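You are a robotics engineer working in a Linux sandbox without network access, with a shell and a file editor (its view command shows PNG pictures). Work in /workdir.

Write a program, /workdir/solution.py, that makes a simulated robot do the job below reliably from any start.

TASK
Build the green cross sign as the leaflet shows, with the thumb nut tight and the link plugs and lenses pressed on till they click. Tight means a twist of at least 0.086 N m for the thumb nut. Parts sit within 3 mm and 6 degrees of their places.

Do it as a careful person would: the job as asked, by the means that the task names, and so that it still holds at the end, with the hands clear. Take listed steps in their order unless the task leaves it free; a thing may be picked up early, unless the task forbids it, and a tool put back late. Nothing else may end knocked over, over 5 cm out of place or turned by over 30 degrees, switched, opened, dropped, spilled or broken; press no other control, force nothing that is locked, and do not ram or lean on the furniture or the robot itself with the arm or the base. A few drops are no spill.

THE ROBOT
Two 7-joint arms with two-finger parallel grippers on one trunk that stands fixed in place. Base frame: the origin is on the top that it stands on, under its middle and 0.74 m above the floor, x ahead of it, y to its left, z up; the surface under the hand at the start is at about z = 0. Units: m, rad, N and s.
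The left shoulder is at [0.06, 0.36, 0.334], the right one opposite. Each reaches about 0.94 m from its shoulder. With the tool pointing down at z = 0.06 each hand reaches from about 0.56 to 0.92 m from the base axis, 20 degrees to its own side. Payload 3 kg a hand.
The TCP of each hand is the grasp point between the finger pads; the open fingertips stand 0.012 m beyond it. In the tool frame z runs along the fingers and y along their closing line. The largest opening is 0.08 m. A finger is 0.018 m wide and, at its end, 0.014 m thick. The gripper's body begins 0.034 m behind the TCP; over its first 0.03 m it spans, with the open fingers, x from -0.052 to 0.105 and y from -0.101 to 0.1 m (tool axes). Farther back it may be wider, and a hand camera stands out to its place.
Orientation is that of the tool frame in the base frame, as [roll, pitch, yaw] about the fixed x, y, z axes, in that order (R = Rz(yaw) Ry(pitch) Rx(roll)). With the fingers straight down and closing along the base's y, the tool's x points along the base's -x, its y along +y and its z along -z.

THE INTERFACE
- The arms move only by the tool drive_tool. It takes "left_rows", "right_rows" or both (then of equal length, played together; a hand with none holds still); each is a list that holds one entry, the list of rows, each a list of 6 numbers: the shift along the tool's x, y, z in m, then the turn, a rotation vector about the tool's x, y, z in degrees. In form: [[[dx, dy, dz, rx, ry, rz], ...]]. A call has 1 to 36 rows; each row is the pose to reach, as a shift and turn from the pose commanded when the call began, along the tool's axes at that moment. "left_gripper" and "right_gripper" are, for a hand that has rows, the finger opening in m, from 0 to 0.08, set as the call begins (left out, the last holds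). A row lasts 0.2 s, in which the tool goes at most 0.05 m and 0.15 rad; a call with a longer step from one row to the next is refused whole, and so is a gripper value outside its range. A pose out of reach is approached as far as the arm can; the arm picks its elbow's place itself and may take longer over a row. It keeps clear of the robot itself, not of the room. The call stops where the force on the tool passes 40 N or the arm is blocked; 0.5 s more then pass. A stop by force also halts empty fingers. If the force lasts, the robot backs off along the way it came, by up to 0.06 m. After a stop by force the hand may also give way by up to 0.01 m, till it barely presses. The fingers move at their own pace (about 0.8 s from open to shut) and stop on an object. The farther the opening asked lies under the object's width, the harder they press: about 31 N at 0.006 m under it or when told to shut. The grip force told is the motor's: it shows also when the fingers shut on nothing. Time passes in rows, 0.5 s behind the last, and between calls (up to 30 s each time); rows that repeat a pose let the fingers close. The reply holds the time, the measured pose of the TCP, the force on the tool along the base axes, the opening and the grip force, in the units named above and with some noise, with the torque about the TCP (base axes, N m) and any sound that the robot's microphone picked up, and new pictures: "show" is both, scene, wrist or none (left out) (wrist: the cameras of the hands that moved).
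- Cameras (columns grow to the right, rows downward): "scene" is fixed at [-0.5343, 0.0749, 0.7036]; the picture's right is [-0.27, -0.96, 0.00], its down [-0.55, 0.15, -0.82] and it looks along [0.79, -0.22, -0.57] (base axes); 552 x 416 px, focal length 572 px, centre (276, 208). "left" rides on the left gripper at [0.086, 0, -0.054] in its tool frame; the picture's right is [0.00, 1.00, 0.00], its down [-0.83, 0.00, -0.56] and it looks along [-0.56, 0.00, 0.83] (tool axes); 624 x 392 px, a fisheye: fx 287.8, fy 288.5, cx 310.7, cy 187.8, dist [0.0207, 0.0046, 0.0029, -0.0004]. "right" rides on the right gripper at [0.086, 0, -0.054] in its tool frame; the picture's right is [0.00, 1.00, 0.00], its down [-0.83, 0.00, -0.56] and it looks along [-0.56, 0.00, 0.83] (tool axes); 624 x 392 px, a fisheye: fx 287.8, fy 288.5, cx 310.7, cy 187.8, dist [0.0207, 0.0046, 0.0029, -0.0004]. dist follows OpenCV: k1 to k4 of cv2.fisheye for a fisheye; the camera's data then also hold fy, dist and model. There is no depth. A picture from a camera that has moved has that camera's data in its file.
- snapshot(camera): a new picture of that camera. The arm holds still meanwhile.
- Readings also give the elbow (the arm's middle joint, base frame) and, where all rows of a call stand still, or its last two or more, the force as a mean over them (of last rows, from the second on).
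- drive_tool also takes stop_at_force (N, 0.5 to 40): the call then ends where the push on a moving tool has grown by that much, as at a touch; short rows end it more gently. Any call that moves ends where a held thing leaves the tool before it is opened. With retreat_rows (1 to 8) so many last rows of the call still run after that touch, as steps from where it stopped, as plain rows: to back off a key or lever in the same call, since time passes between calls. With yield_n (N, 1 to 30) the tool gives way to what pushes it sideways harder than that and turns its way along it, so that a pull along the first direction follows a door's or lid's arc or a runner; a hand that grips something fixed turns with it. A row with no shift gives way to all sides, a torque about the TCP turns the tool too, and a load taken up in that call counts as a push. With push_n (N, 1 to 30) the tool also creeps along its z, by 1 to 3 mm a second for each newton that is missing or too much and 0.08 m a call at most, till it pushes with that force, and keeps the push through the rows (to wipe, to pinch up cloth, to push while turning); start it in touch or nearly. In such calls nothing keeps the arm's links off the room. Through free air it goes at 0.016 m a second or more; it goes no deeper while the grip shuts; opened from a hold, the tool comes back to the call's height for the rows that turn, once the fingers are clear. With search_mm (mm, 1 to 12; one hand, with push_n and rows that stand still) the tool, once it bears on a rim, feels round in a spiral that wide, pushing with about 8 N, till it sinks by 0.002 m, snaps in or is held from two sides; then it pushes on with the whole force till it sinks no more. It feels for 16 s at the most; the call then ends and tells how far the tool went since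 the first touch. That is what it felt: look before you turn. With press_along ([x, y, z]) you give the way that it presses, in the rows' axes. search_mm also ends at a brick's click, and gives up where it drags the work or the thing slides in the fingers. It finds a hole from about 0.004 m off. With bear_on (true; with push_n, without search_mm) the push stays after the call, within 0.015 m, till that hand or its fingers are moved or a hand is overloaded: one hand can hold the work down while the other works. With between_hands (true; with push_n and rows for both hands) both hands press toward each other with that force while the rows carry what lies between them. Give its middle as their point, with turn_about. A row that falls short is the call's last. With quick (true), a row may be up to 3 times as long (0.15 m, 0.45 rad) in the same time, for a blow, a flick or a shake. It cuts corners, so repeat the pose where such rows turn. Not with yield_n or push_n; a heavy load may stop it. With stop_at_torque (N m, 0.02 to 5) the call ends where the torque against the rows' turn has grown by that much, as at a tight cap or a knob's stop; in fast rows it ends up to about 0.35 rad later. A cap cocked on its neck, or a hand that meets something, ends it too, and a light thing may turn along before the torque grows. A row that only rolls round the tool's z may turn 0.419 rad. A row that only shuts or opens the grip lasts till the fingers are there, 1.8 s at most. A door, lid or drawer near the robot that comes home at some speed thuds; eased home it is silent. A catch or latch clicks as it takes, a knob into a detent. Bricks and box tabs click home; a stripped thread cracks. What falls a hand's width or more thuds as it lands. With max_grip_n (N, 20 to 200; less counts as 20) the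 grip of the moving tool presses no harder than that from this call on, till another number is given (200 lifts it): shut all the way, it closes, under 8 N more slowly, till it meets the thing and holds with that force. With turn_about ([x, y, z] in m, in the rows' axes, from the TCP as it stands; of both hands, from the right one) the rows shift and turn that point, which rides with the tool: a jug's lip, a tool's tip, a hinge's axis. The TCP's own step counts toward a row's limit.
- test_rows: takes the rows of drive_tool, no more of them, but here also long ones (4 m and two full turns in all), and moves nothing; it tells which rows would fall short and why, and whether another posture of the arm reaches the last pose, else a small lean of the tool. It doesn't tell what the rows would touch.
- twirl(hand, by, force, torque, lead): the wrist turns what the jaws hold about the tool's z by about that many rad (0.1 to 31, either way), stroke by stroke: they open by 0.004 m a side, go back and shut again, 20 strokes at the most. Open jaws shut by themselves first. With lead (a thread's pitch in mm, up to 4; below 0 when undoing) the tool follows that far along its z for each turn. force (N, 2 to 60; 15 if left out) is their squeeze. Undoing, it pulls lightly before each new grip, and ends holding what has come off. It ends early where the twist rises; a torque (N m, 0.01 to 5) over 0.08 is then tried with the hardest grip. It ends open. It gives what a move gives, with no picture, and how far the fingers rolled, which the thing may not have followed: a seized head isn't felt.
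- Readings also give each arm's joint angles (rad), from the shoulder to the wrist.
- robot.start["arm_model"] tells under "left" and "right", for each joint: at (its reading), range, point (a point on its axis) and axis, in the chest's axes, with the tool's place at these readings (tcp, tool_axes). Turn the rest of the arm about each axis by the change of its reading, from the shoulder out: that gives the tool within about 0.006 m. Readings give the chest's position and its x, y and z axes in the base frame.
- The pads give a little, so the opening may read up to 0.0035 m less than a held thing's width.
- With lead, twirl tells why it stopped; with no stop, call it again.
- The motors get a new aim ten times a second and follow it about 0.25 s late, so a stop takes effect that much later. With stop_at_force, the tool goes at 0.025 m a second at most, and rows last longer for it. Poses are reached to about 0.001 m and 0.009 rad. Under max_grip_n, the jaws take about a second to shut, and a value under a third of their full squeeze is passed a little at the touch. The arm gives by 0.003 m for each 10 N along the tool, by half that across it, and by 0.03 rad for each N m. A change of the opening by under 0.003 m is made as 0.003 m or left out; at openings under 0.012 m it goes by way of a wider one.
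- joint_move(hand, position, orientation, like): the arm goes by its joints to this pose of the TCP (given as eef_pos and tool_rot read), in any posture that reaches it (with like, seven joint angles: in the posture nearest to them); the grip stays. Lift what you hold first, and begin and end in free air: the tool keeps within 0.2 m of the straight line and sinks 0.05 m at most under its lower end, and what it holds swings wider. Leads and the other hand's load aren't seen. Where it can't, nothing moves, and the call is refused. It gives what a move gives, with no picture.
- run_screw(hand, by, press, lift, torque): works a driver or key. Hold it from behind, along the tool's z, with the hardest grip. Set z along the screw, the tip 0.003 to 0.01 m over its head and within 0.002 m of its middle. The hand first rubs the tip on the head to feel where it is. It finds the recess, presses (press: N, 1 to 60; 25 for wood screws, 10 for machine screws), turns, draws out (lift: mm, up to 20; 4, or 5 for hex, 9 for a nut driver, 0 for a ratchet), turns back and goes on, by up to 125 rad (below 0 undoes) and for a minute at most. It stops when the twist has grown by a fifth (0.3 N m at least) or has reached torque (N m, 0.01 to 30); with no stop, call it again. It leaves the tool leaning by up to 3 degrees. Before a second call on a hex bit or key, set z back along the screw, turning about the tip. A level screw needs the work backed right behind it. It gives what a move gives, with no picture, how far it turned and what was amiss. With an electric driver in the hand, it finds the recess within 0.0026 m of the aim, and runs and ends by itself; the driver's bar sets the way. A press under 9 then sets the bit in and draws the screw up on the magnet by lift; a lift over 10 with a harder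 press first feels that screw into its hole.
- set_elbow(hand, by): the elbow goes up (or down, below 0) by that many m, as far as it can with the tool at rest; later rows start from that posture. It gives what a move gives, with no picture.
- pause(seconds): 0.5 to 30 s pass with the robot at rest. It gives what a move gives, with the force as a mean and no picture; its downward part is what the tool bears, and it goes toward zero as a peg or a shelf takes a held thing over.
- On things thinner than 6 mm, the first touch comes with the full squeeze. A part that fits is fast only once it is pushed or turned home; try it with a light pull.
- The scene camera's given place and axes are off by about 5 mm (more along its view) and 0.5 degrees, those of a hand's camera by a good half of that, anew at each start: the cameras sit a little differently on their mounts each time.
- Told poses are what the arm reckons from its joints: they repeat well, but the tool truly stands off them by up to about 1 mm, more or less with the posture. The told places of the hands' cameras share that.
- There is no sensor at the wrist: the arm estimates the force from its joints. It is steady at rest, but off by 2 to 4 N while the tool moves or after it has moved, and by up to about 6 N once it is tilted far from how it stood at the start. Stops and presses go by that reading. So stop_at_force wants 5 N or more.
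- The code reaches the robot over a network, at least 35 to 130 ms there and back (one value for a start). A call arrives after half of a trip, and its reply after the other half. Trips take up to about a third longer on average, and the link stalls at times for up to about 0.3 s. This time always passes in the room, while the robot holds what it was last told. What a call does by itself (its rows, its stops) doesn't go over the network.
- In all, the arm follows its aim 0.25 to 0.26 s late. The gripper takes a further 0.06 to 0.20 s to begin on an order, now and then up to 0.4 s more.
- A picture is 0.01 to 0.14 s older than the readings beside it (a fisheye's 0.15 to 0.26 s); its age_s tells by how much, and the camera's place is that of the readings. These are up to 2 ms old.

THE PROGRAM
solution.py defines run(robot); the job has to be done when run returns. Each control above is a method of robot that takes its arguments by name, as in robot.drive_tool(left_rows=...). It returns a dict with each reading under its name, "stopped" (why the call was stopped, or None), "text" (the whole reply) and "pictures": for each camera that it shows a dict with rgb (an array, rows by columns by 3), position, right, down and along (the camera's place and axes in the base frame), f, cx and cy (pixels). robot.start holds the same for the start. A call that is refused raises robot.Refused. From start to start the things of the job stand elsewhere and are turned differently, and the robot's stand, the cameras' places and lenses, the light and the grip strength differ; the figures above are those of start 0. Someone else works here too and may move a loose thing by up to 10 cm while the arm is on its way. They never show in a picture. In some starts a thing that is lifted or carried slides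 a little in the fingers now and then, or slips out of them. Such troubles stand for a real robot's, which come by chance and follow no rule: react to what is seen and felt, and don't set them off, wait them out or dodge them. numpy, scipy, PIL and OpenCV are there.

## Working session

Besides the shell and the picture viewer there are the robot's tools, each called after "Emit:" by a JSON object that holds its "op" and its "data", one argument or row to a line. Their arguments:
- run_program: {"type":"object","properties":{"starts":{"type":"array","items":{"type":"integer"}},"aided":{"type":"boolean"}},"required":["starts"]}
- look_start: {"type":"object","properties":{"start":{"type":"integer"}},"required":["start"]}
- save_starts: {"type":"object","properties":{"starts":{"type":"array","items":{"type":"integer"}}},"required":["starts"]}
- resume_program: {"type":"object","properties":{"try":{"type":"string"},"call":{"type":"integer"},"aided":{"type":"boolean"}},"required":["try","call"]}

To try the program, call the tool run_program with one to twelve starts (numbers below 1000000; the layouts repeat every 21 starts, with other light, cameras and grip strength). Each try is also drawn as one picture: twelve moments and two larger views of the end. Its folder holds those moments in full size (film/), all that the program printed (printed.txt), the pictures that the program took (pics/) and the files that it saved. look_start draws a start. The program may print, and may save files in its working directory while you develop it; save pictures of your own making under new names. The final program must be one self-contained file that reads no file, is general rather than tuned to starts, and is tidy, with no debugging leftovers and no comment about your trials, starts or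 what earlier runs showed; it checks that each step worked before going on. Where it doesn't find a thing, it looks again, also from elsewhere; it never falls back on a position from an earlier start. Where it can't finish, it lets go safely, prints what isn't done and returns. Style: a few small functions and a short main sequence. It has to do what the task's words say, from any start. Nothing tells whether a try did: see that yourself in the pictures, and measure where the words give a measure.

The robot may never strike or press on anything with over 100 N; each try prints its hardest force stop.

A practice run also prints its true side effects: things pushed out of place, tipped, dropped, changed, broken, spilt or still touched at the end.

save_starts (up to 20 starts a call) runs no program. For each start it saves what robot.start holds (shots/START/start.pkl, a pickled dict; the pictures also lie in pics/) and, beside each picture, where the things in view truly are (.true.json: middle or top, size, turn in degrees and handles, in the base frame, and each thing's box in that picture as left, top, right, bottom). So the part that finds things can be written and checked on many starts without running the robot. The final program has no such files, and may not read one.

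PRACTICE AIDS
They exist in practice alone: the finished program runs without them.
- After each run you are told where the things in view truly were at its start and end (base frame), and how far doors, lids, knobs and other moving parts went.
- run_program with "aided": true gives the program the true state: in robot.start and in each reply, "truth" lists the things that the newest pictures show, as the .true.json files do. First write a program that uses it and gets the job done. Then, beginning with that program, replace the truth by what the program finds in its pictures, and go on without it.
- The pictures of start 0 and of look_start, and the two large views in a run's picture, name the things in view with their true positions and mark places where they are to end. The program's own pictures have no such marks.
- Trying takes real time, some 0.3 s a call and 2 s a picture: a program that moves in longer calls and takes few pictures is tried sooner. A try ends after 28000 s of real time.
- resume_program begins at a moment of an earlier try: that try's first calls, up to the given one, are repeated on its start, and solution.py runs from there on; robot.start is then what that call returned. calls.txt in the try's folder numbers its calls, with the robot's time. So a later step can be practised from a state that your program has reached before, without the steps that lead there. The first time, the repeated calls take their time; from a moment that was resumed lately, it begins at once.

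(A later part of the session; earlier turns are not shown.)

```bash
cd /workdir && ls && wc -l src/*.py && cat src/a_geom.py src/b_arm.py
```

```text
log.txt
mk.sh
pics
runs
shots
solution.py
src
start0
tmp
  109 src/a_geom.py
  162 src/b_arm.py
  122 src/c_things.py
  212 src/d_vision.py
   42 src/dev.py
  225 src/e_bench.py
  124 src/f_cell.py
  218 src/g_plan.py
  375 src/h_skills.py
 1589 total
"""Builds the green cross sign: driver block, thumb nut, light modules, link plugs, lenses.

Poses are 4 x 4 matrices in the base frame, lengths in m and angles in rad, unless a name says otherwise.
"""
import itertools
from contextlib import contextmanager, suppress
from dataclasses import dataclass, replace
from functools import cached_property

import cv2
import numpy as np
from scipy import ndimage
from scipy.sparse.csgraph import dijkstra
from scipy.spatial.distance import cdist
from scipy.spatial.transform import Rotation

MM = 0.001
DEG = np.pi / 180


class Setback(Exception):
    """A step did not work; it may be tried again."""


class Mishap(Setback):
    """A part has got away near this place, and may now lie any way up."""

    def __init__(self, message, kind, place):
        super().__init__(message)
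        self.kind, self.place = kind, place


# ---------------------------------------------------------------- geometry

def shift(x=0.0, y=0.0, z=0.0):
    pose = np.eye(4)
    pose[:3, 3] = x, y, z
    return pose


def turn(axes, angles):
    pose = np.eye(4)
    pose[:3, :3] = Rotation.from_euler(axes, angles).as_matrix()
    return pose


def to_pose(step):
    """The pose of a shift and a rotation vector."""
    pose = shift(*step[:3])
    pose[:3, :3] = Rotation.from_rotvec(step[3:]).as_matrix()
    return pose


def step_between(a, b):
    """The shift and rotation vector from pose a to pose b, in the axes of a."""
    relative = inv(a) @ b
    return np.r_[relative[:3, 3], Rotation.from_matrix(relative[:3, :3]).as_rotvec()]


def near(a, b, distance, angle):
    step = step_between(a, b)
    return norm(step[:3]) < distance and norm(step[3:]) < angle


def apply(pose, points):
    return points @ np.swapaxes(pose[..., :3, :3], -1, -2) + pose[..., None, :3, 3]


def norm(vectors):
    return np.sqrt(np.einsum("...i,...i", vectors, vectors))


def unit(vectors):
    return vectors / (norm(vectors)[..., None] + 1e-12)


def line(a, b, stride=0.03):
    """Evenly spaced poses after a, up to b."""
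    step = step_between(a, b)
    count = int(max(norm(step[:3]) / stride, norm(step[3:]) / 0.12)) + 1
    return [a @ to_pose(step * i / count) for i in range(1, count + 1)]


def rod(a, b, radius):
    """Balls (x, y, z, radius) that fill a capsule."""
    a, b = np.array(a, float), np.array(b, float)
    count = int(np.ceil(norm(b - a) / radius * 1.2)) + 1
    return np.c_[np.linspace(a, b, count), np.full(count, radius)]


def moved(pose, balls):
    centres = apply(pose, balls[:, :3])
    return np.concatenate([centres, np.broadcast_to(balls[:, 3:], centres.shape[:-1] + (1,))], -1)


def gap_to_balls(balls, others):
    batches = np.array_split(balls.reshape(-1, 4), balls.size // 4000 + 1)
    gaps = [(cdist(batch[:, :3], others[:, :3]) - others[:, 3]).min(1) - batch[:, 3] for batch in batches]
    return np.concatenate(gaps).reshape(balls.shape[:-1])


def gap_to_box(balls, box):
    pose, size = box
    beyond = abs(apply(inv(pose), balls[..., :3])) - np.asarray(size) / 2
    return norm(np.maximum(beyond, 0)) + np.minimum(beyond.max(-1), 0) - balls[..., 3]


inv = np.linalg.inv
DOWN = turn("y", np.pi)


# ---------------------------------------------------------------- the robot

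MAST = np.vstack([rod((0, 0, 0.015), (0, 0, 0.03), 0.05), rod((-0.15, -0.05, 0.72), (-0.15, 0.05, 0.72), 0.07),
                  *[rod((-0.006, y, 0.1), (-0.138, y, 0.7), 0.026) for y in (-0.012, 0.012)],
                  *[rod((-0.08, y, 0.098), (0.058, y, 0.098), 0.018) for y in (-0.015, 0.015)]])
PALM = np.vstack([rod((0, -0.072, -0.069), (0, 0.072, -0.069), 0.033),
                  *[rod((x, -0.087, -0.048), (x, 0.087, -0.048), 0.015) for x in (-0.006, 0.006)],
                  rod((0, -0.065, -0.125), (0, 0.065, -0.125), 0.026),
                  rod((-0.033, 0, -0.07), (-0.033, 0, -0.06), 0.024),
                  rod((0.04, 0, -0.085), (0.095, 0, -0.063), 0.021)])
FINGER = np.vstack([*[rod((-0.006, y, z), (0.006, y, z), 0.0035) for y in (0.0035, 0.011) for z in (0.0085, 0.003, -0.003)],
                    *[rod((-0.005, y, z), (0.005, y, z), 0.0065) for y, z in ((0.009, -0.009), (0.015, -0.016), (0.021, -0.023), (0.021, -0.031))],
                    list(itertools.product((-0.008, 0.008), (0.001, 0.013), (0.011, 0.003), [0.001]))])


def hand_balls(opening, kind=None, grip=None):
    """The hand, and with a kind also the part that it holds; the grip is that part's pose in the tool frame."""
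    finger = FINGER + [0, opening / 2, 0, 0]
    balls = [PALM, finger, finger * [1, -1, 1, 1]]
    if kind:
        x, y, _ = kind.size / 2 - (radius := kind.size[2] / 2) * 0.8
        balls += [moved(grip, rod((-x, side, 0), (x, side, 0), radius)) for side in (-y, y)]
    return np.vstack(balls)


class Arm:
    """One arm: its kinematics, its latest readings and its controls."""

    def __init__(self, robot, side):
        self.robot, self.side = robot, side
        model, chest = robot.start["arm_model"][side], np.array(robot.start["chest position"])
        self.zero, self.limits = np.array(model["at"]), np.array(model["range"])
        self.points, self.axes = model["point"] + chest, unit(np.array(model["axis"]))
        self.tool = shift(*(model["tcp"] + chest))
        self.tool[:3, :3] = Rotation.from_matrix(np.transpose(model["tool_axes"])).as_matrix()
        self.shapes = self.link_shapes()
        self.mount, self.part, self.grip, self.clicked = np.eye(4), None, None, False
        self.read(robot.start)
        self.aim = self.pose

    def link_shapes(self):
        """Balls for the foot and the six links before the hand, in the posture of the arm model."""
        shoulder, _, upper, elbow, wrist, _, flange = self.points
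        up, rise, out = np.array([0, 0, 1.0]), unit(upper - shoulder), self.tool[:3, 2]
        fore = self.axes[4] * np.sign(self.axes[4] @ (wrist - elbow))
        a2, a4, a6 = self.axes[1::2]
        rods = [[(shoulder - 0.32 * up, shoulder - 0.32 * up - [0.08, 0, 0], 0.075),
                 *[(shoulder - [0, side * 0.078, 0.33], shoulder - [0.13, side * 0.055, 0.33], 0.019) for side in (-1, 1)],
                 (shoulder - 0.26 * up, shoulder - 0.27 * up - [0.06, 0, 0], 0.069),
                 (shoulder - 0.22 * up, shoulder - 0.14 * up, 0.06)],
                [(shoulder - 0.1 * up - 0.03 * a2, shoulder - 0.07 * a2, 0.06),
                 (shoulder - 0.03 * a2, shoulder + 0.03 * a2, 0.06)],
                [(shoulder + 0.07 * a2, shoulder + 0.1 * rise + 0.03 * a2, 0.06),
                 (shoulder + 0.14 * rise, shoulder + 0.23 * rise, 0.06)],
                [(upper - 0.06 * rise + 0.02 * a4, elbow + 0.06 * a4, 0.055),
                 (elbow - 0.02 * a4, elbow + 0.02 * a4, 0.055)],
                [(elbow - 0.06 * a4, wrist - 0.3 * fore - 0.01 * a4, 0.055),
                 (wrist - 0.27 * fore, wrist - 0.21 * fore, 0.056)],
                [(wrist - 0.2 * fore - 0.03 * a6, wrist - 0.13 * fore - 0.08 * a6, 0.04),
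                 (wrist - 0.1 * fore - 0.085 * a6, wrist - 0.09 * a6, 0.037), (wrist - 0.08 * a6, wrist, 0.05)],
                [(flange - 0.035 * out, flange - 0.15 * out, 0.048)]]
        return [np.vstack([rod(*r) for r in link]) for link in rods]

    def links(self, postures):
        """How the foot and each link have moved from the arm model, for each posture."""
        turns = Rotation.from_rotvec(((postures - self.zero)[..., None] * self.axes).reshape(-1, 3))
        turns = turns.as_matrix().reshape(-1, 7, 3, 3)
        frames = np.tile(np.eye(4), (len(turns), 8, 1, 1))
        frames[:, 1:, :3, :3] = turns
        frames[:, 1:, :3, 3] = self.points - (turns @ self.points[..., None])[..., 0]
        for i in range(1, 8):
            frames[:, i] = frames[:, i - 1] @ frames[:, i]
        return frames

    def balls(self, postures, hand=None):
        """For the foot, each link and the hand: its balls in each posture."""
        frames = self.links(postures)
        hand = hand_balls(self.width, self.part and self.part.kind, self.grip) if hand is None else hand
        return [moved(frames[:, i], shape) for i, shape in enumerate(self.shapes + [moved(self.tool, hand)])]

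    def jacobian(self, postures):
        frames = self.links(postures)
        tool = frames[:, 7] @ self.tool
        axes = (frames[:, 1:, :3, :3] @ self.axes[..., None])[..., 0]
        points = (frames[:, 1:, :3, :3] @ self.points[..., None])[..., 0] + frames[:, 1:, :3, 3]
        return tool, np.concatenate([np.cross(axes, tool[:, None, :3, 3] - points), 0.3 * axes], 2)

    def solve(self, pose, postures):
        """The postures next to the given ones that put the tool at the pose, and which of them get there."""
        for attempt in range(25):
            tool, slopes = self.jacobian(postures)
            twist = Rotation.from_matrix(pose[..., :3, :3] @ np.swapaxes(tool[:, :3, :3], 1, 2)).as_rotvec()
            error = np.c_[pose[..., :3, 3] - tool[:, :3, 3], 0.3 * twist]
            if abs(error).max() < 1e-4 or attempt > 12 and (norm(error) < 1e-4).sum() > 5:
                break
            damped = np.swapaxes(slopes, 1, 2) @ slopes + 1e-4 * np.eye(6)
            change = (slopes @ np.linalg.solve(damped, error[..., None]))[..., 0]
            change /= np.maximum(1, abs(change).max(1, keepdims=True) / 0.4)
            postures = np.clip(postures + change, *self.limits.T)
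        return postures, norm(error) < 0.5 * MM

    def seeds(self, pose):
        """Postures of many kinds from which to solve for the pose."""
        way = pose[:3, 3] - 0.2 * pose[:3, 2] - self.points[0]
        bearing = np.arctan2(way[1], way[0]) * self.axes[0, 2]
        return np.array([[bearing + swing, 0.4, -swing, 2.3, roll, 0.7, spin] for swing in (-1.3, -0.6, 0, 0.6, 1.3)
                         for roll in (-1.5, 0, 1.5) for spin in (-2.7, -0.8, 1.1)])

    def read(self, reply):
        self.pose = shift(*reply[f"{self.side}_eef_pos"]) @ turn("xyz", reply[f"{self.side}_tool_rot"])
        self.posture = np.array(reply[f"{self.side}_joint angles"])
        self.width = reply[f"{self.side}_width"]
        self.clicked |= any(sound in str(reply.get("heard")) for sound in ("snap", "click"))
        return reply

    def rows(self, poses):
        rows = [step_between(self.aim, pose) / [1, 1, 1, DEG, DEG, DEG] for pose in poses]
        return {f"{self.side}_rows": [np.array(rows).tolist()]}

    def drive(self, poses, opening=None, **options):
        if opening is not None:
            options[f"{self.side}_gripper"] = float(np.clip(opening, 0, 0.08))
        reply = self.read(self.robot.drive_tool(**self.rows(poses), **options))
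        on_course = norm(self.pose[:3, 3] - poses[-1][:3, 3]) < 2 * MM
        self.aim = poses[-1] if on_course and not reply["stopped"] and "push_n" not in options else self.pose
        self.check_load(reply)
        return reply

    def move(self, pose, stride=0.02):
        for _ in range(2):
            if self.drive(line(self.aim, pose, stride))["stopped"] or near(self.pose, pose, 3 * MM, 2 * DEG):
                break
        if not near(self.pose, pose, 6 * MM, 3 * DEG):
            raise Setback(f"the {self.side} hand did not get to {pose[:3, 3].round(2)}")

    def set_fingers(self, opening):
        self.drive([self.aim], opening)

    def swing(self, start, goal):
        """Goes from one posture to another, in halves where the robot refuses the whole. Tells if it got there."""
        pose = self.jacobian(goal)[0][0]
        angles = Rotation.from_matrix(pose[:3, :3]).as_euler("xyz")
        try:
            reply = self.read(self.robot.joint_move(hand=self.side, position=pose[:3, 3].tolist(),
                                                    orientation=angles.tolist(), like=goal.tolist()))
            self.aim = self.pose if reply["stopped"] else pose
            self.check_load(reply)
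        except self.robot.Refused:
            if abs(goal - start).max() > 0.35:
                return self.swing(start, (start + goal) / 2) and self.swing((start + goal) / 2, goal)
            poses = line(self.aim, pose, 0.02)
            if "fall short" not in self.robot.test_rows(**self.rows(poses))["text"]:
                self.drive(poses)
        return near(self.pose, pose, 6 * MM, 3 * DEG) and abs(self.posture - goal).max() < 0.4

    def check_load(self, reply):
        if self.part and (self.width < 8 * MM or "left the tool" in str(reply["stopped"])):
            lost, self.part = self.part, None
            self.set_fingers(self.width + 0.01)
            raise Mishap(f"a {lost.kind.name} slipped out of the fingers", lost.kind, self.pose[:3, 3])
```

```bash
cd /workdir && cat src/c_things.py src/d_vision.py
```

```text
# ---------------------------------------------------------------- the things

AFAR = 0.6
LATTICE = np.stack(np.meshgrid(*[np.linspace(-0.5, 0.5, 15)] * 3), -1).reshape(-1, 3)


def solid(size, centre=(0, 0, 0)):
    """The corners of a cuboid that is given in mm."""
    return np.unique(np.array(list(itertools.product((-0.5, 0.5), repeat=3))) * size + centre, axis=0) * MM


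def rounded(size, radius):
    """Points round a cuboid with rounded edges that is given in mm."""
    ball = unit(np.array(list(itertools.product((-1, 0, 1), repeat=3)))) * radius * MM
    return (solid(np.array(size) - 2 * radius)[:, None] + ball).reshape(-1, 3)


def disc(diameter, x, y, *heights):
    """Points round a level disc or an upright cylinder that is given in mm."""
    return np.array([(x + diameter / 2 * np.cos(a), y + diameter / 2 * np.sin(a), z)
                     for a in np.arange(16) * np.pi / 8 for z in heights]) * MM


def quarter_turns(count=4):
    return [turn("z", 2 * np.pi * i / count) for i in range(count)]


def fourfold(tint, points):
    return [(tint, apply(quarter, points)) for quarter in quarter_turns()]


def lens_body(length):
    return [("green", np.vstack([solid((length, 54, 39.5), (0, 0, -1.25)), solid((length - 5, 49, 0), (0, 0, 21))])),
            ("dark", solid((length - 4, 50, 0), (0, 0, -21))), (None, solid((length - 4, 50, 0), (0, 0, 18)))]


@dataclass(eq=False)
class Kind:
    """A kind of thing, about its middle: z is up and x points away from the stud once it is fitted."""
    name: str
    size: np.ndarray
    symmetry: int
    shapes: list

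    @property
    def mark(self):
        """The tint by which it stands out."""
        return "white" if self is MODULE else self.shapes[0][0]

    @cached_property
    def body(self):
        """Points that fill the thing."""
        lattice = LATTICE[norm(LATTICE[:, :2]) < 0.51] if self is NUT else LATTICE
        return np.vstack([apply(box, lattice * size) for box, size in Part(self, np.eye(4)).boxes])


@dataclass(eq=False)
class Part:
    """A thing of the kit. Its lead is how many more votes it has for this way round than for any other."""
    kind: Kind
    pose: np.ndarray
    match: float = 1.0
    seen_from: float = AFAR
    lead: float = 0.0
    tumbled: bool = False
    fitted: bool = False
    misfits: int = 0

    @property
    def place(self):
        return self.pose[:3, 3]

    @property
    def credit(self):
        return 2 * self.fitted + self.tumbled + self.match

    @property
    def boxes(self):
        pins = [(self.pose @ shift(x, 0, -9.5 * MM), (4 * MM, 4 * MM, 9 * MM)) for x in (-14 * MM, 14 * MM)]
        return [(self.pose, self.kind.size)] + pins * (self.kind is PLUG)

    def turned_like(self, model):
        """Of the poses in which the part looks the same, the one next to the model."""
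        twins = [self.pose @ same for same in quarter_turns(self.kind.symmetry)]
        return min(twins, key=lambda twin: norm(step_between(model, twin)[3:]))

    def lies_at(self, pose):
        return near(self.turned_like(pose), pose, 8 * MM, 15 * DEG)


DRIVER = Kind("driver block", np.array([40, 40, 12]) * MM, 4,
              [("black", solid((40, 40, 12))), *fourfold("brass", disc(8.4, 14.5, 0, 6)),
               *[shape for z in (-6, 6) for shape in [(None, solid((40, 40, 0), (0, 0, z))), ("dark", disc(6.8, 0, 0, z)),
                                                      *fourfold("dark", disc(4.6, 13.5, 13.5, z))]]])
NUT = Kind("thumb nut", np.array([16, 16, 14]) * MM, 72,
           [("brass", disc(16, 0, 0, -7, 7)), *[("dark", disc(6.4, 0, 0, z)) for z in (-7, 7)]])
MODULE = Kind("light module", np.array([70, 26, 12]) * MM, 1,
              [("grey", solid((70, 26, 12))), *[("white", solid((70, 26, 0), (0, 0, z))) for z in (-6, 6)],
               ("red", disc(10.4, -28, 0, 6.3)), *[("dark", disc(5.6, x, 0, z)) for x in (-11, 27) for z in (-6, 6)],
               *[("brass", disc(9, x, y, 6.3)) for x in (-0.5, 16.3) for y in (-6.2, 6.2)]])
PLUG = Kind("link plug", np.array([37, 12, 10]) * MM, 2,
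            [("red", rounded((37, 12, 10), 0.8)),
             *[(None, np.vstack([disc(3.8, x, 0, -6, -11), disc(2, x, 0, -13.3)])) for x in (-14, 14)]])
SQUARE_LENS = Kind("square lens", np.array([54, 54, 42]) * MM, 4,
                   [*lens_body(54), *fourfold("gap", solid((0, 18, 31), (-27, 0, -5.5)))])
LONG_LENS = Kind("long lens", np.array([84, 54, 42]) * MM, 1, [*lens_body(84), ("gap", solid((0, 18, 31), (-42, 0, -5.5)))])
PLUG_BLOCK = Kind("plug block", np.array([52, 144, 12]) * MM, 2,
                  [("wood", solid((52, 144, 12))), *[("dark", disc(5.6, x, y, 6)) for x in (-14, 14) for y in (-54, -18, 18, 54)]])
BOARD = Kind("base", np.array([270, 270, 12]) * MM, 4,
             [("grey", solid((232, 62, 4), (0, 0, 8))), ("grey", solid((62, 232, 4), (0, 0, 8))),
              *fourfold("dark", disc(8, 114.5, 114.5, 6.3))])
LEAFLET = Kind("leaflet", np.array([420, 4, 297]) * MM, 1, [("white", solid((420, 0, 297), (0, -2, 0)))])
RACK = Kind("rack of another kit", np.array([234, 58, 84]) * MM, 2, [("light", solid((226, 7, 0), (0, y, 42))) for y in (-22, 22)])
ON_ITS_STAND = shift(z=5 * MM) @ turn("x", -30 * DEG) @ shift(0, 2 * MM, 148.5 * MM)
KIT = {DRIVER: 1, NUT: 1, MODULE: 4, PLUG: 4, SQUARE_LENS: 1, LONG_LENS: 4}
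CLICKING = PLUG, SQUARE_LENS, LONG_LENS
SEATS = {DRIVER: (0, 22), NUT: (0, 35), MODULE: (70.5, 22), PLUG: (28.5, 34), SQUARE_LENS: (0, 32), LONG_LENS: (70.5, 32)}
FLIPS_FROM_END_SIDE_BACK = {DRIVER: (1, 1, 2), NUT: (1, 1, 2), MODULE: (2, 1, 2), PLUG: (1, 0, 1),
                            SQUARE_LENS: (1, 1, 2), LONG_LENS: (1, 2, 2)}
CUBE_TURNS = [to_pose(np.r_[0, 0, 0, vector]).round() for vector in Rotation.create_group("O").as_rotvec()]


# ---------------------------------------------------------------- seeing

def ramp(values, low, high):
    return np.clip((values - low) / (high - low), 0, 1)


def tints(rgb):
    """For each colour that matters, how well each pixel has it."""
    r, g, b = np.moveaxis(np.log(rgb + 4), 2, 0)
    yellow = 2 * g - r - b
    for _ in range(2):
        yellow -= np.median(yellow[(abs(yellow) < 0.12) & (g > 3)])
    table = float(np.median(np.append((r - b)[(abs(yellow) < 0.06) & (abs(r - b - 0.56) < 0.22) & (g < 4.8)], 0.5)))
    found = {"green": ramp(np.minimum(g - r, g - b), 0.1, 0.35), "red": ramp(r - g, 0.45, 0.9),
             "grey": ramp(abs(r - b), table - 0.1, table - 0.33),
             "wood": ramp(yellow + ramp(g, 5.1, 6.5), 0.05, 0.13) * (r > g - 0.1)}
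    return {**found, "any": np.clip(sum(found.values()), 0, 1), "dark": -g, "light": ramp(g - cv2.GaussianBlur(g, (0, 0), 6), -0.2, 0.4),
            "white": found["grey"] * ramp(g, 4.2, 4.9), "black": found["grey"] * ramp(g, 4.7, 4.2),
            "brass": ramp(g - b, 0.3, 0.75) * (r > g - 0.1), "gap": 1 - found["green"] * ramp(g, 2.4, 3.4)}


class View:
    """A picture of a hand camera. The balls are those of the robot, which hides what lies behind them."""

    def __init__(self, arm, picture, balls):
        self.arm, self.told = arm, shift(*picture["position"])
        axes = np.transpose([picture["right"], picture["down"], picture["along"]])
        self.told[:3, :3] = Rotation.from_matrix(axes).as_matrix()
        self.focal, self.centre = np.array([picture["f"], picture["fy"]]), np.array([picture["cx"], picture["cy"]])
        self.distortion = [*picture["dist"][::-1], 1]
        self.rgb = cv2.GaussianBlur(picture["rgb"].astype(np.float32), (0, 0), 0.8)
        self.tints = tints(self.rgb)
        self.free = np.zeros(self.rgb.shape[:2], np.float32)
        self.free[3:-3, 3:-3] = 9
        self.free *= norm(np.indices(self.free.shape).T[..., ::-1] - self.centre).T < 1.07 * self.focal[0]
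        distances = norm(balls[:, :3] - self.eye)
        for i in np.argsort(-distances):
            middle = self.project(balls[i:i + 1, :3])[0]
            if norm(middle - self.centre) < 1.3 * self.focal[0] and distances[i] > 1.5 * balls[i, 3]:
                radius = self.focal[0] * np.arcsin(balls[i, 3] / distances[i]) + 4
                cv2.circle(self.free, middle.round().astype(int).tolist(), int(radius), distances[i] - balls[i, 3], -1)

    @property
    def pose(self):
        return self.told @ self.arm.mount

    @property
    def eye(self):
        return self.pose[:3, 3]

    def remoteness(self, pose):
        """The distance to a place on the table; it counts the more, the flatter the place is seen."""
        return norm(pose[:3, 3] - self.eye) ** 2 / self.eye[2]

    def pixels(self, rays):
        aside = np.hypot(rays[..., 0], rays[..., 1]) + 1e-12
        angle = np.arctan2(aside, rays[..., 2])
        return self.centre + self.focal * rays[..., :2] * (angle * np.polyval(self.distortion, angle ** 2) / aside)[..., None]

    def project(self, points):
        return self.pixels(apply(inv(self.pose), points))

    def sees(self, points, boxes=()):
        """Which points lie in the picture with neither the robot nor one of the boxes in front of them."""
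        seen = sample(self.free, self.project(points), cv2.INTER_NEAREST) > norm(points - self.eye)
        for pose, size in boxes:
            eye, half = apply(inv(pose), self.eye), np.asarray(size) / 2 - 0.3 * MM
            rays = apply(inv(pose), points) - eye + 1e-12
            middle, reach = -eye / rays, half / abs(rays)
            seen &= np.maximum((middle - reach).max(-1), 0) > np.minimum((middle + reach).min(-1), 1)
        return seen


def sample(image, pixels, how=cv2.INTER_LINEAR):
    places = pixels.reshape(len(pixels), -1, 2).astype(np.float32)
    return cv2.remap(image, places, None, how).reshape(pixels.shape[:-1] + image.shape[2:])


def outline(view, corners):
    """Points along the outline of a convex shape as the view has it, and the outward way there in the picture."""
    rays = corners - view.eye
    facing = Rotation.align_vectors([[0, 0, 1]], [rays.mean(0)])[0].apply(rays)
    rim = corners[cv2.convexHull((1000 * facing[:, :2] / facing[:, 2:]).astype(np.float32), returnPoints=False)[:, 0]]
    rim = np.vstack([rim, rim[:1]])
    run = np.r_[0, np.cumsum(norm(np.diff(view.project(rim), axis=0)))]
    marks = (np.arange(count := int(run[-1] / 4) + 1) + 0.5) * run[-1] / count
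    behind, points, ahead = [np.stack([np.interp(marks + lead, run, axis) for axis in rim.T], 1) for lead in (-1, 0, 1)]
    return points, unit(view.project(ahead) - view.project(behind))[:, ::-1] * [1, -1]


def edge_offsets(view, tint, pixels, outward, reach):
    """How many pixels outward the tint ends at each of the pixels; NaN where it has no edge within reach."""
    steps = np.arange(-reach - 2.5, reach + 2.6, 0.5)
    across = pixels[:, None] + outward[:, None] * steps[:, None]
    colour, steps = sample(view.rgb, across), steps[4:-4]
    shade = sample(view.tints[tint], across) if tint else 0.6 * np.log(colour + 20)
    drop, slope = shade[:, :-8] - shade[:, 8:], norm(colour[:, 3:-5] - colour[:, 5:-3])
    drop = drop if tint else norm(drop)
    before, here, after = slope[:, :-2], slope[:, 1:-1], slope[:, 2:]
    offsets = steps[1:-1] + 0.25 * (before - after) / np.minimum(before - 2 * here + after, -1e-6)
    merit = drop[:, 1:-1] * (drop[:, 1:-1] > 0.18) * (here > before) * (here >= after) / (1 + (steps[1:-1] / reach) ** 2)
    return np.where(merit.max(1) > 0, offsets[np.arange(len(pixels)), merit.argmax(1)], np.nan)


def edges(view, kind, pose, reach, boxes=()):
    """The outline points of a thing that are in sight, the outward ways, the offsets of the edges, the share in sight."""
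    found, share = [], None
    for tint, corners in kind.shapes:
        points, outward = outline(view, apply(pose, corners))
        seen = view.sees(points, [*boxes, (pose, kind.size)] if found else boxes)
        if kind in (SQUARE_LENS, LONG_LENS) and pose[2, 2] < 0.5:
            seen |= view.sees(points, boxes) & ~view.sees(points, [(pose @ shift(z=-0.022), kind.size - [0.004, 0.004, 0.041])])
        seen &= min(cv2.minAreaRect(view.project(points).astype(np.float32))[1]) > 2
        share = share if found else seen.mean()
        found.append(np.c_[points, outward, edge_offsets(view, tint, view.project(points), outward, reach)][seen])
    found = np.vstack(found)
    return found[:, :3], found[:, 3:5], found[:, 5], share


def shortfall(view, to_camera, points, outward, offsets):
    """By how many pixels the outline points miss their edges when they are brought to the camera in this way."""
    gone = view.pixels(apply(to_camera, points)) - view.project(points)
    return ((gone * outward).sum(1) - offsets)[np.isfinite(offsets)]


def best_change(misses, so_far, spread, scale):
    """The change of the unknowns that makes the misses (pixels) small; stray misses count little."""
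    now = misses(np.zeros(len(spread)))
    slopes = np.stack([(misses(1e-6 * nudge) - now) / 1e-6 for nudge in np.eye(len(spread))], 1)
    change = np.zeros(len(spread))
    for width in np.geomspace(3 * scale, scale, 8):
        weighted = slopes.T / (1 + ((now + slopes @ change) / width) ** 2) ** 2
        change = -np.linalg.solve(weighted @ slopes + np.diag(spread ** -2.0), weighted @ now + so_far / spread ** 2)
    return change


def fit(views, kind, pose, spread, boxes=(), axes=np.eye(3), reaches=(8, 4, 2)):
    """Moves the pose till the thing's outlines lie on edges. The spread (mm, degrees) is its freedom along the axes."""
    spread, so_far, frame = np.array(spread) * [MM, MM, MM, DEG, DEG, DEG], np.zeros(6), pose.copy()
    frame[:3, :3] = axes
    for reach in reaches:
        found = [(view, *edges(view, kind, pose, reach, boxes)[:3]) for view in views]

        def misses(change):
            motion = frame @ to_pose(change) @ inv(frame)
            return np.concatenate([shortfall(view, inv(view.pose) @ motion, *rest) for view, *rest in found])

        change = best_change(misses, so_far, spread, 0.3 * reach)
        pose, so_far = frame @ to_pose(change) @ inv(frame) @ pose, so_far + change
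    return pose


def calibrate(arms, views, base):
    """Finds how the cameras sit on the hands, and with that the pose of the base, from views of it."""
    spread = np.array([10, 10, 0.01, 0.01, 0.01, 50] + [3, 3, 3, 6, 6, 6] * 2) * MM
    so_far = np.concatenate([np.zeros(6)] + [step_between(np.eye(4), arm.mount) for arm in arms])
    for reach in (20, 12, 6, 3, 2):
        found = [(view, *edges(view, BOARD, base, reach)[:3]) for view in views]

        def misses(change):
            motion, slips = base @ to_pose(change[:6]) @ inv(base), dict(zip(arms, change[6:].reshape(2, 6)))
            return np.concatenate([shortfall(view, to_pose(-slips[view.arm]) @ inv(view.pose) @ motion, *rest)
                                   for view, *rest in found])

        change = best_change(misses, so_far, spread, 0.5 * reach)
        base, so_far = base @ to_pose(change[:6]), so_far + change
        for arm, slip in zip(arms, change[6:].reshape(2, 6)):
            arm.mount = arm.mount @ to_pose(slip)
    return base


def agreement(view, kind, pose, boxes=()):
    """The share of a thing's outlines that the picture bears out, the votes for it, and the share that is in sight."""
    *_, offsets, share = edges(view, kind, pose, 2, boxes)
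    hits = (abs(offsets) < 1.2).sum()
    return hits / (len(offsets) + 1), hits - 0.3 * len(offsets), share


def ground_grid(centre, half, cell):
    steps = np.arange(-round(half / cell), round(half / cell) + 1) * cell
    return np.stack(np.meshgrid(centre[0] + steps, centre[1] + steps, [0.0], indexing="ij"), -1)[:, :, 0]


def ground_map(views, tint, grid, heights):
    """Seen from above: where a column can stand that has the tint at all these heights in all views."""
    ground = np.full(grid.shape[:2], np.nan)
    for view, height in itertools.product(views, heights):
        points = grid + [0, 0, height]
        pixels = view.project(points)
        seen = sample(view.free, pixels, cv2.INTER_NEAREST) > norm(points - view.eye)
        ground = np.fmin(ground, cv2.GaussianBlur(np.where(seen, sample(view.tints[tint], pixels), np.nan), (3, 3), 0))
    return np.nan_to_num(ground)


def matches(ground, grid, inside, around, yaws, least):
    """Poses with their scores where the map is full within the inside rectangles (x, y, length, width) and empty around."""
    cell = grid[1, 0, 0] - grid[0, 0, 0]
    local, scores = ground_grid((0, 0), norm(np.array(around[2:])) / 2 + norm(np.array(around[:2])), cell), []
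    for yaw in yaws:
        *inner, outer = [ramp((abs(apply(turn("z", -yaw), local)[..., :2] - rect[:2]) - np.array(rect[2:]) / 2).max(-1),
                              cell / 2, -cell / 2) for rect in (*inside, around)]
        inner = np.max(inner, 0)
        scores.append(cv2.filter2D(ground, -1, inner / inner.sum() - (outer - inner) / (outer - inner).sum()))
    best, yaw = np.max(scores, 0), yaws[np.argmax(scores, 0)]
    poses = []
    while best.max() > least and len(poses) < 8:
        peak = np.unravel_index(best.argmax(), best.shape)
        poses.append((shift(*grid[peak]) @ turn("z", yaw[peak]), best[peak]))
        best[norm(grid - grid[peak]) < 0.6 * max(inside[0][2:])] = 0
    return poses
```

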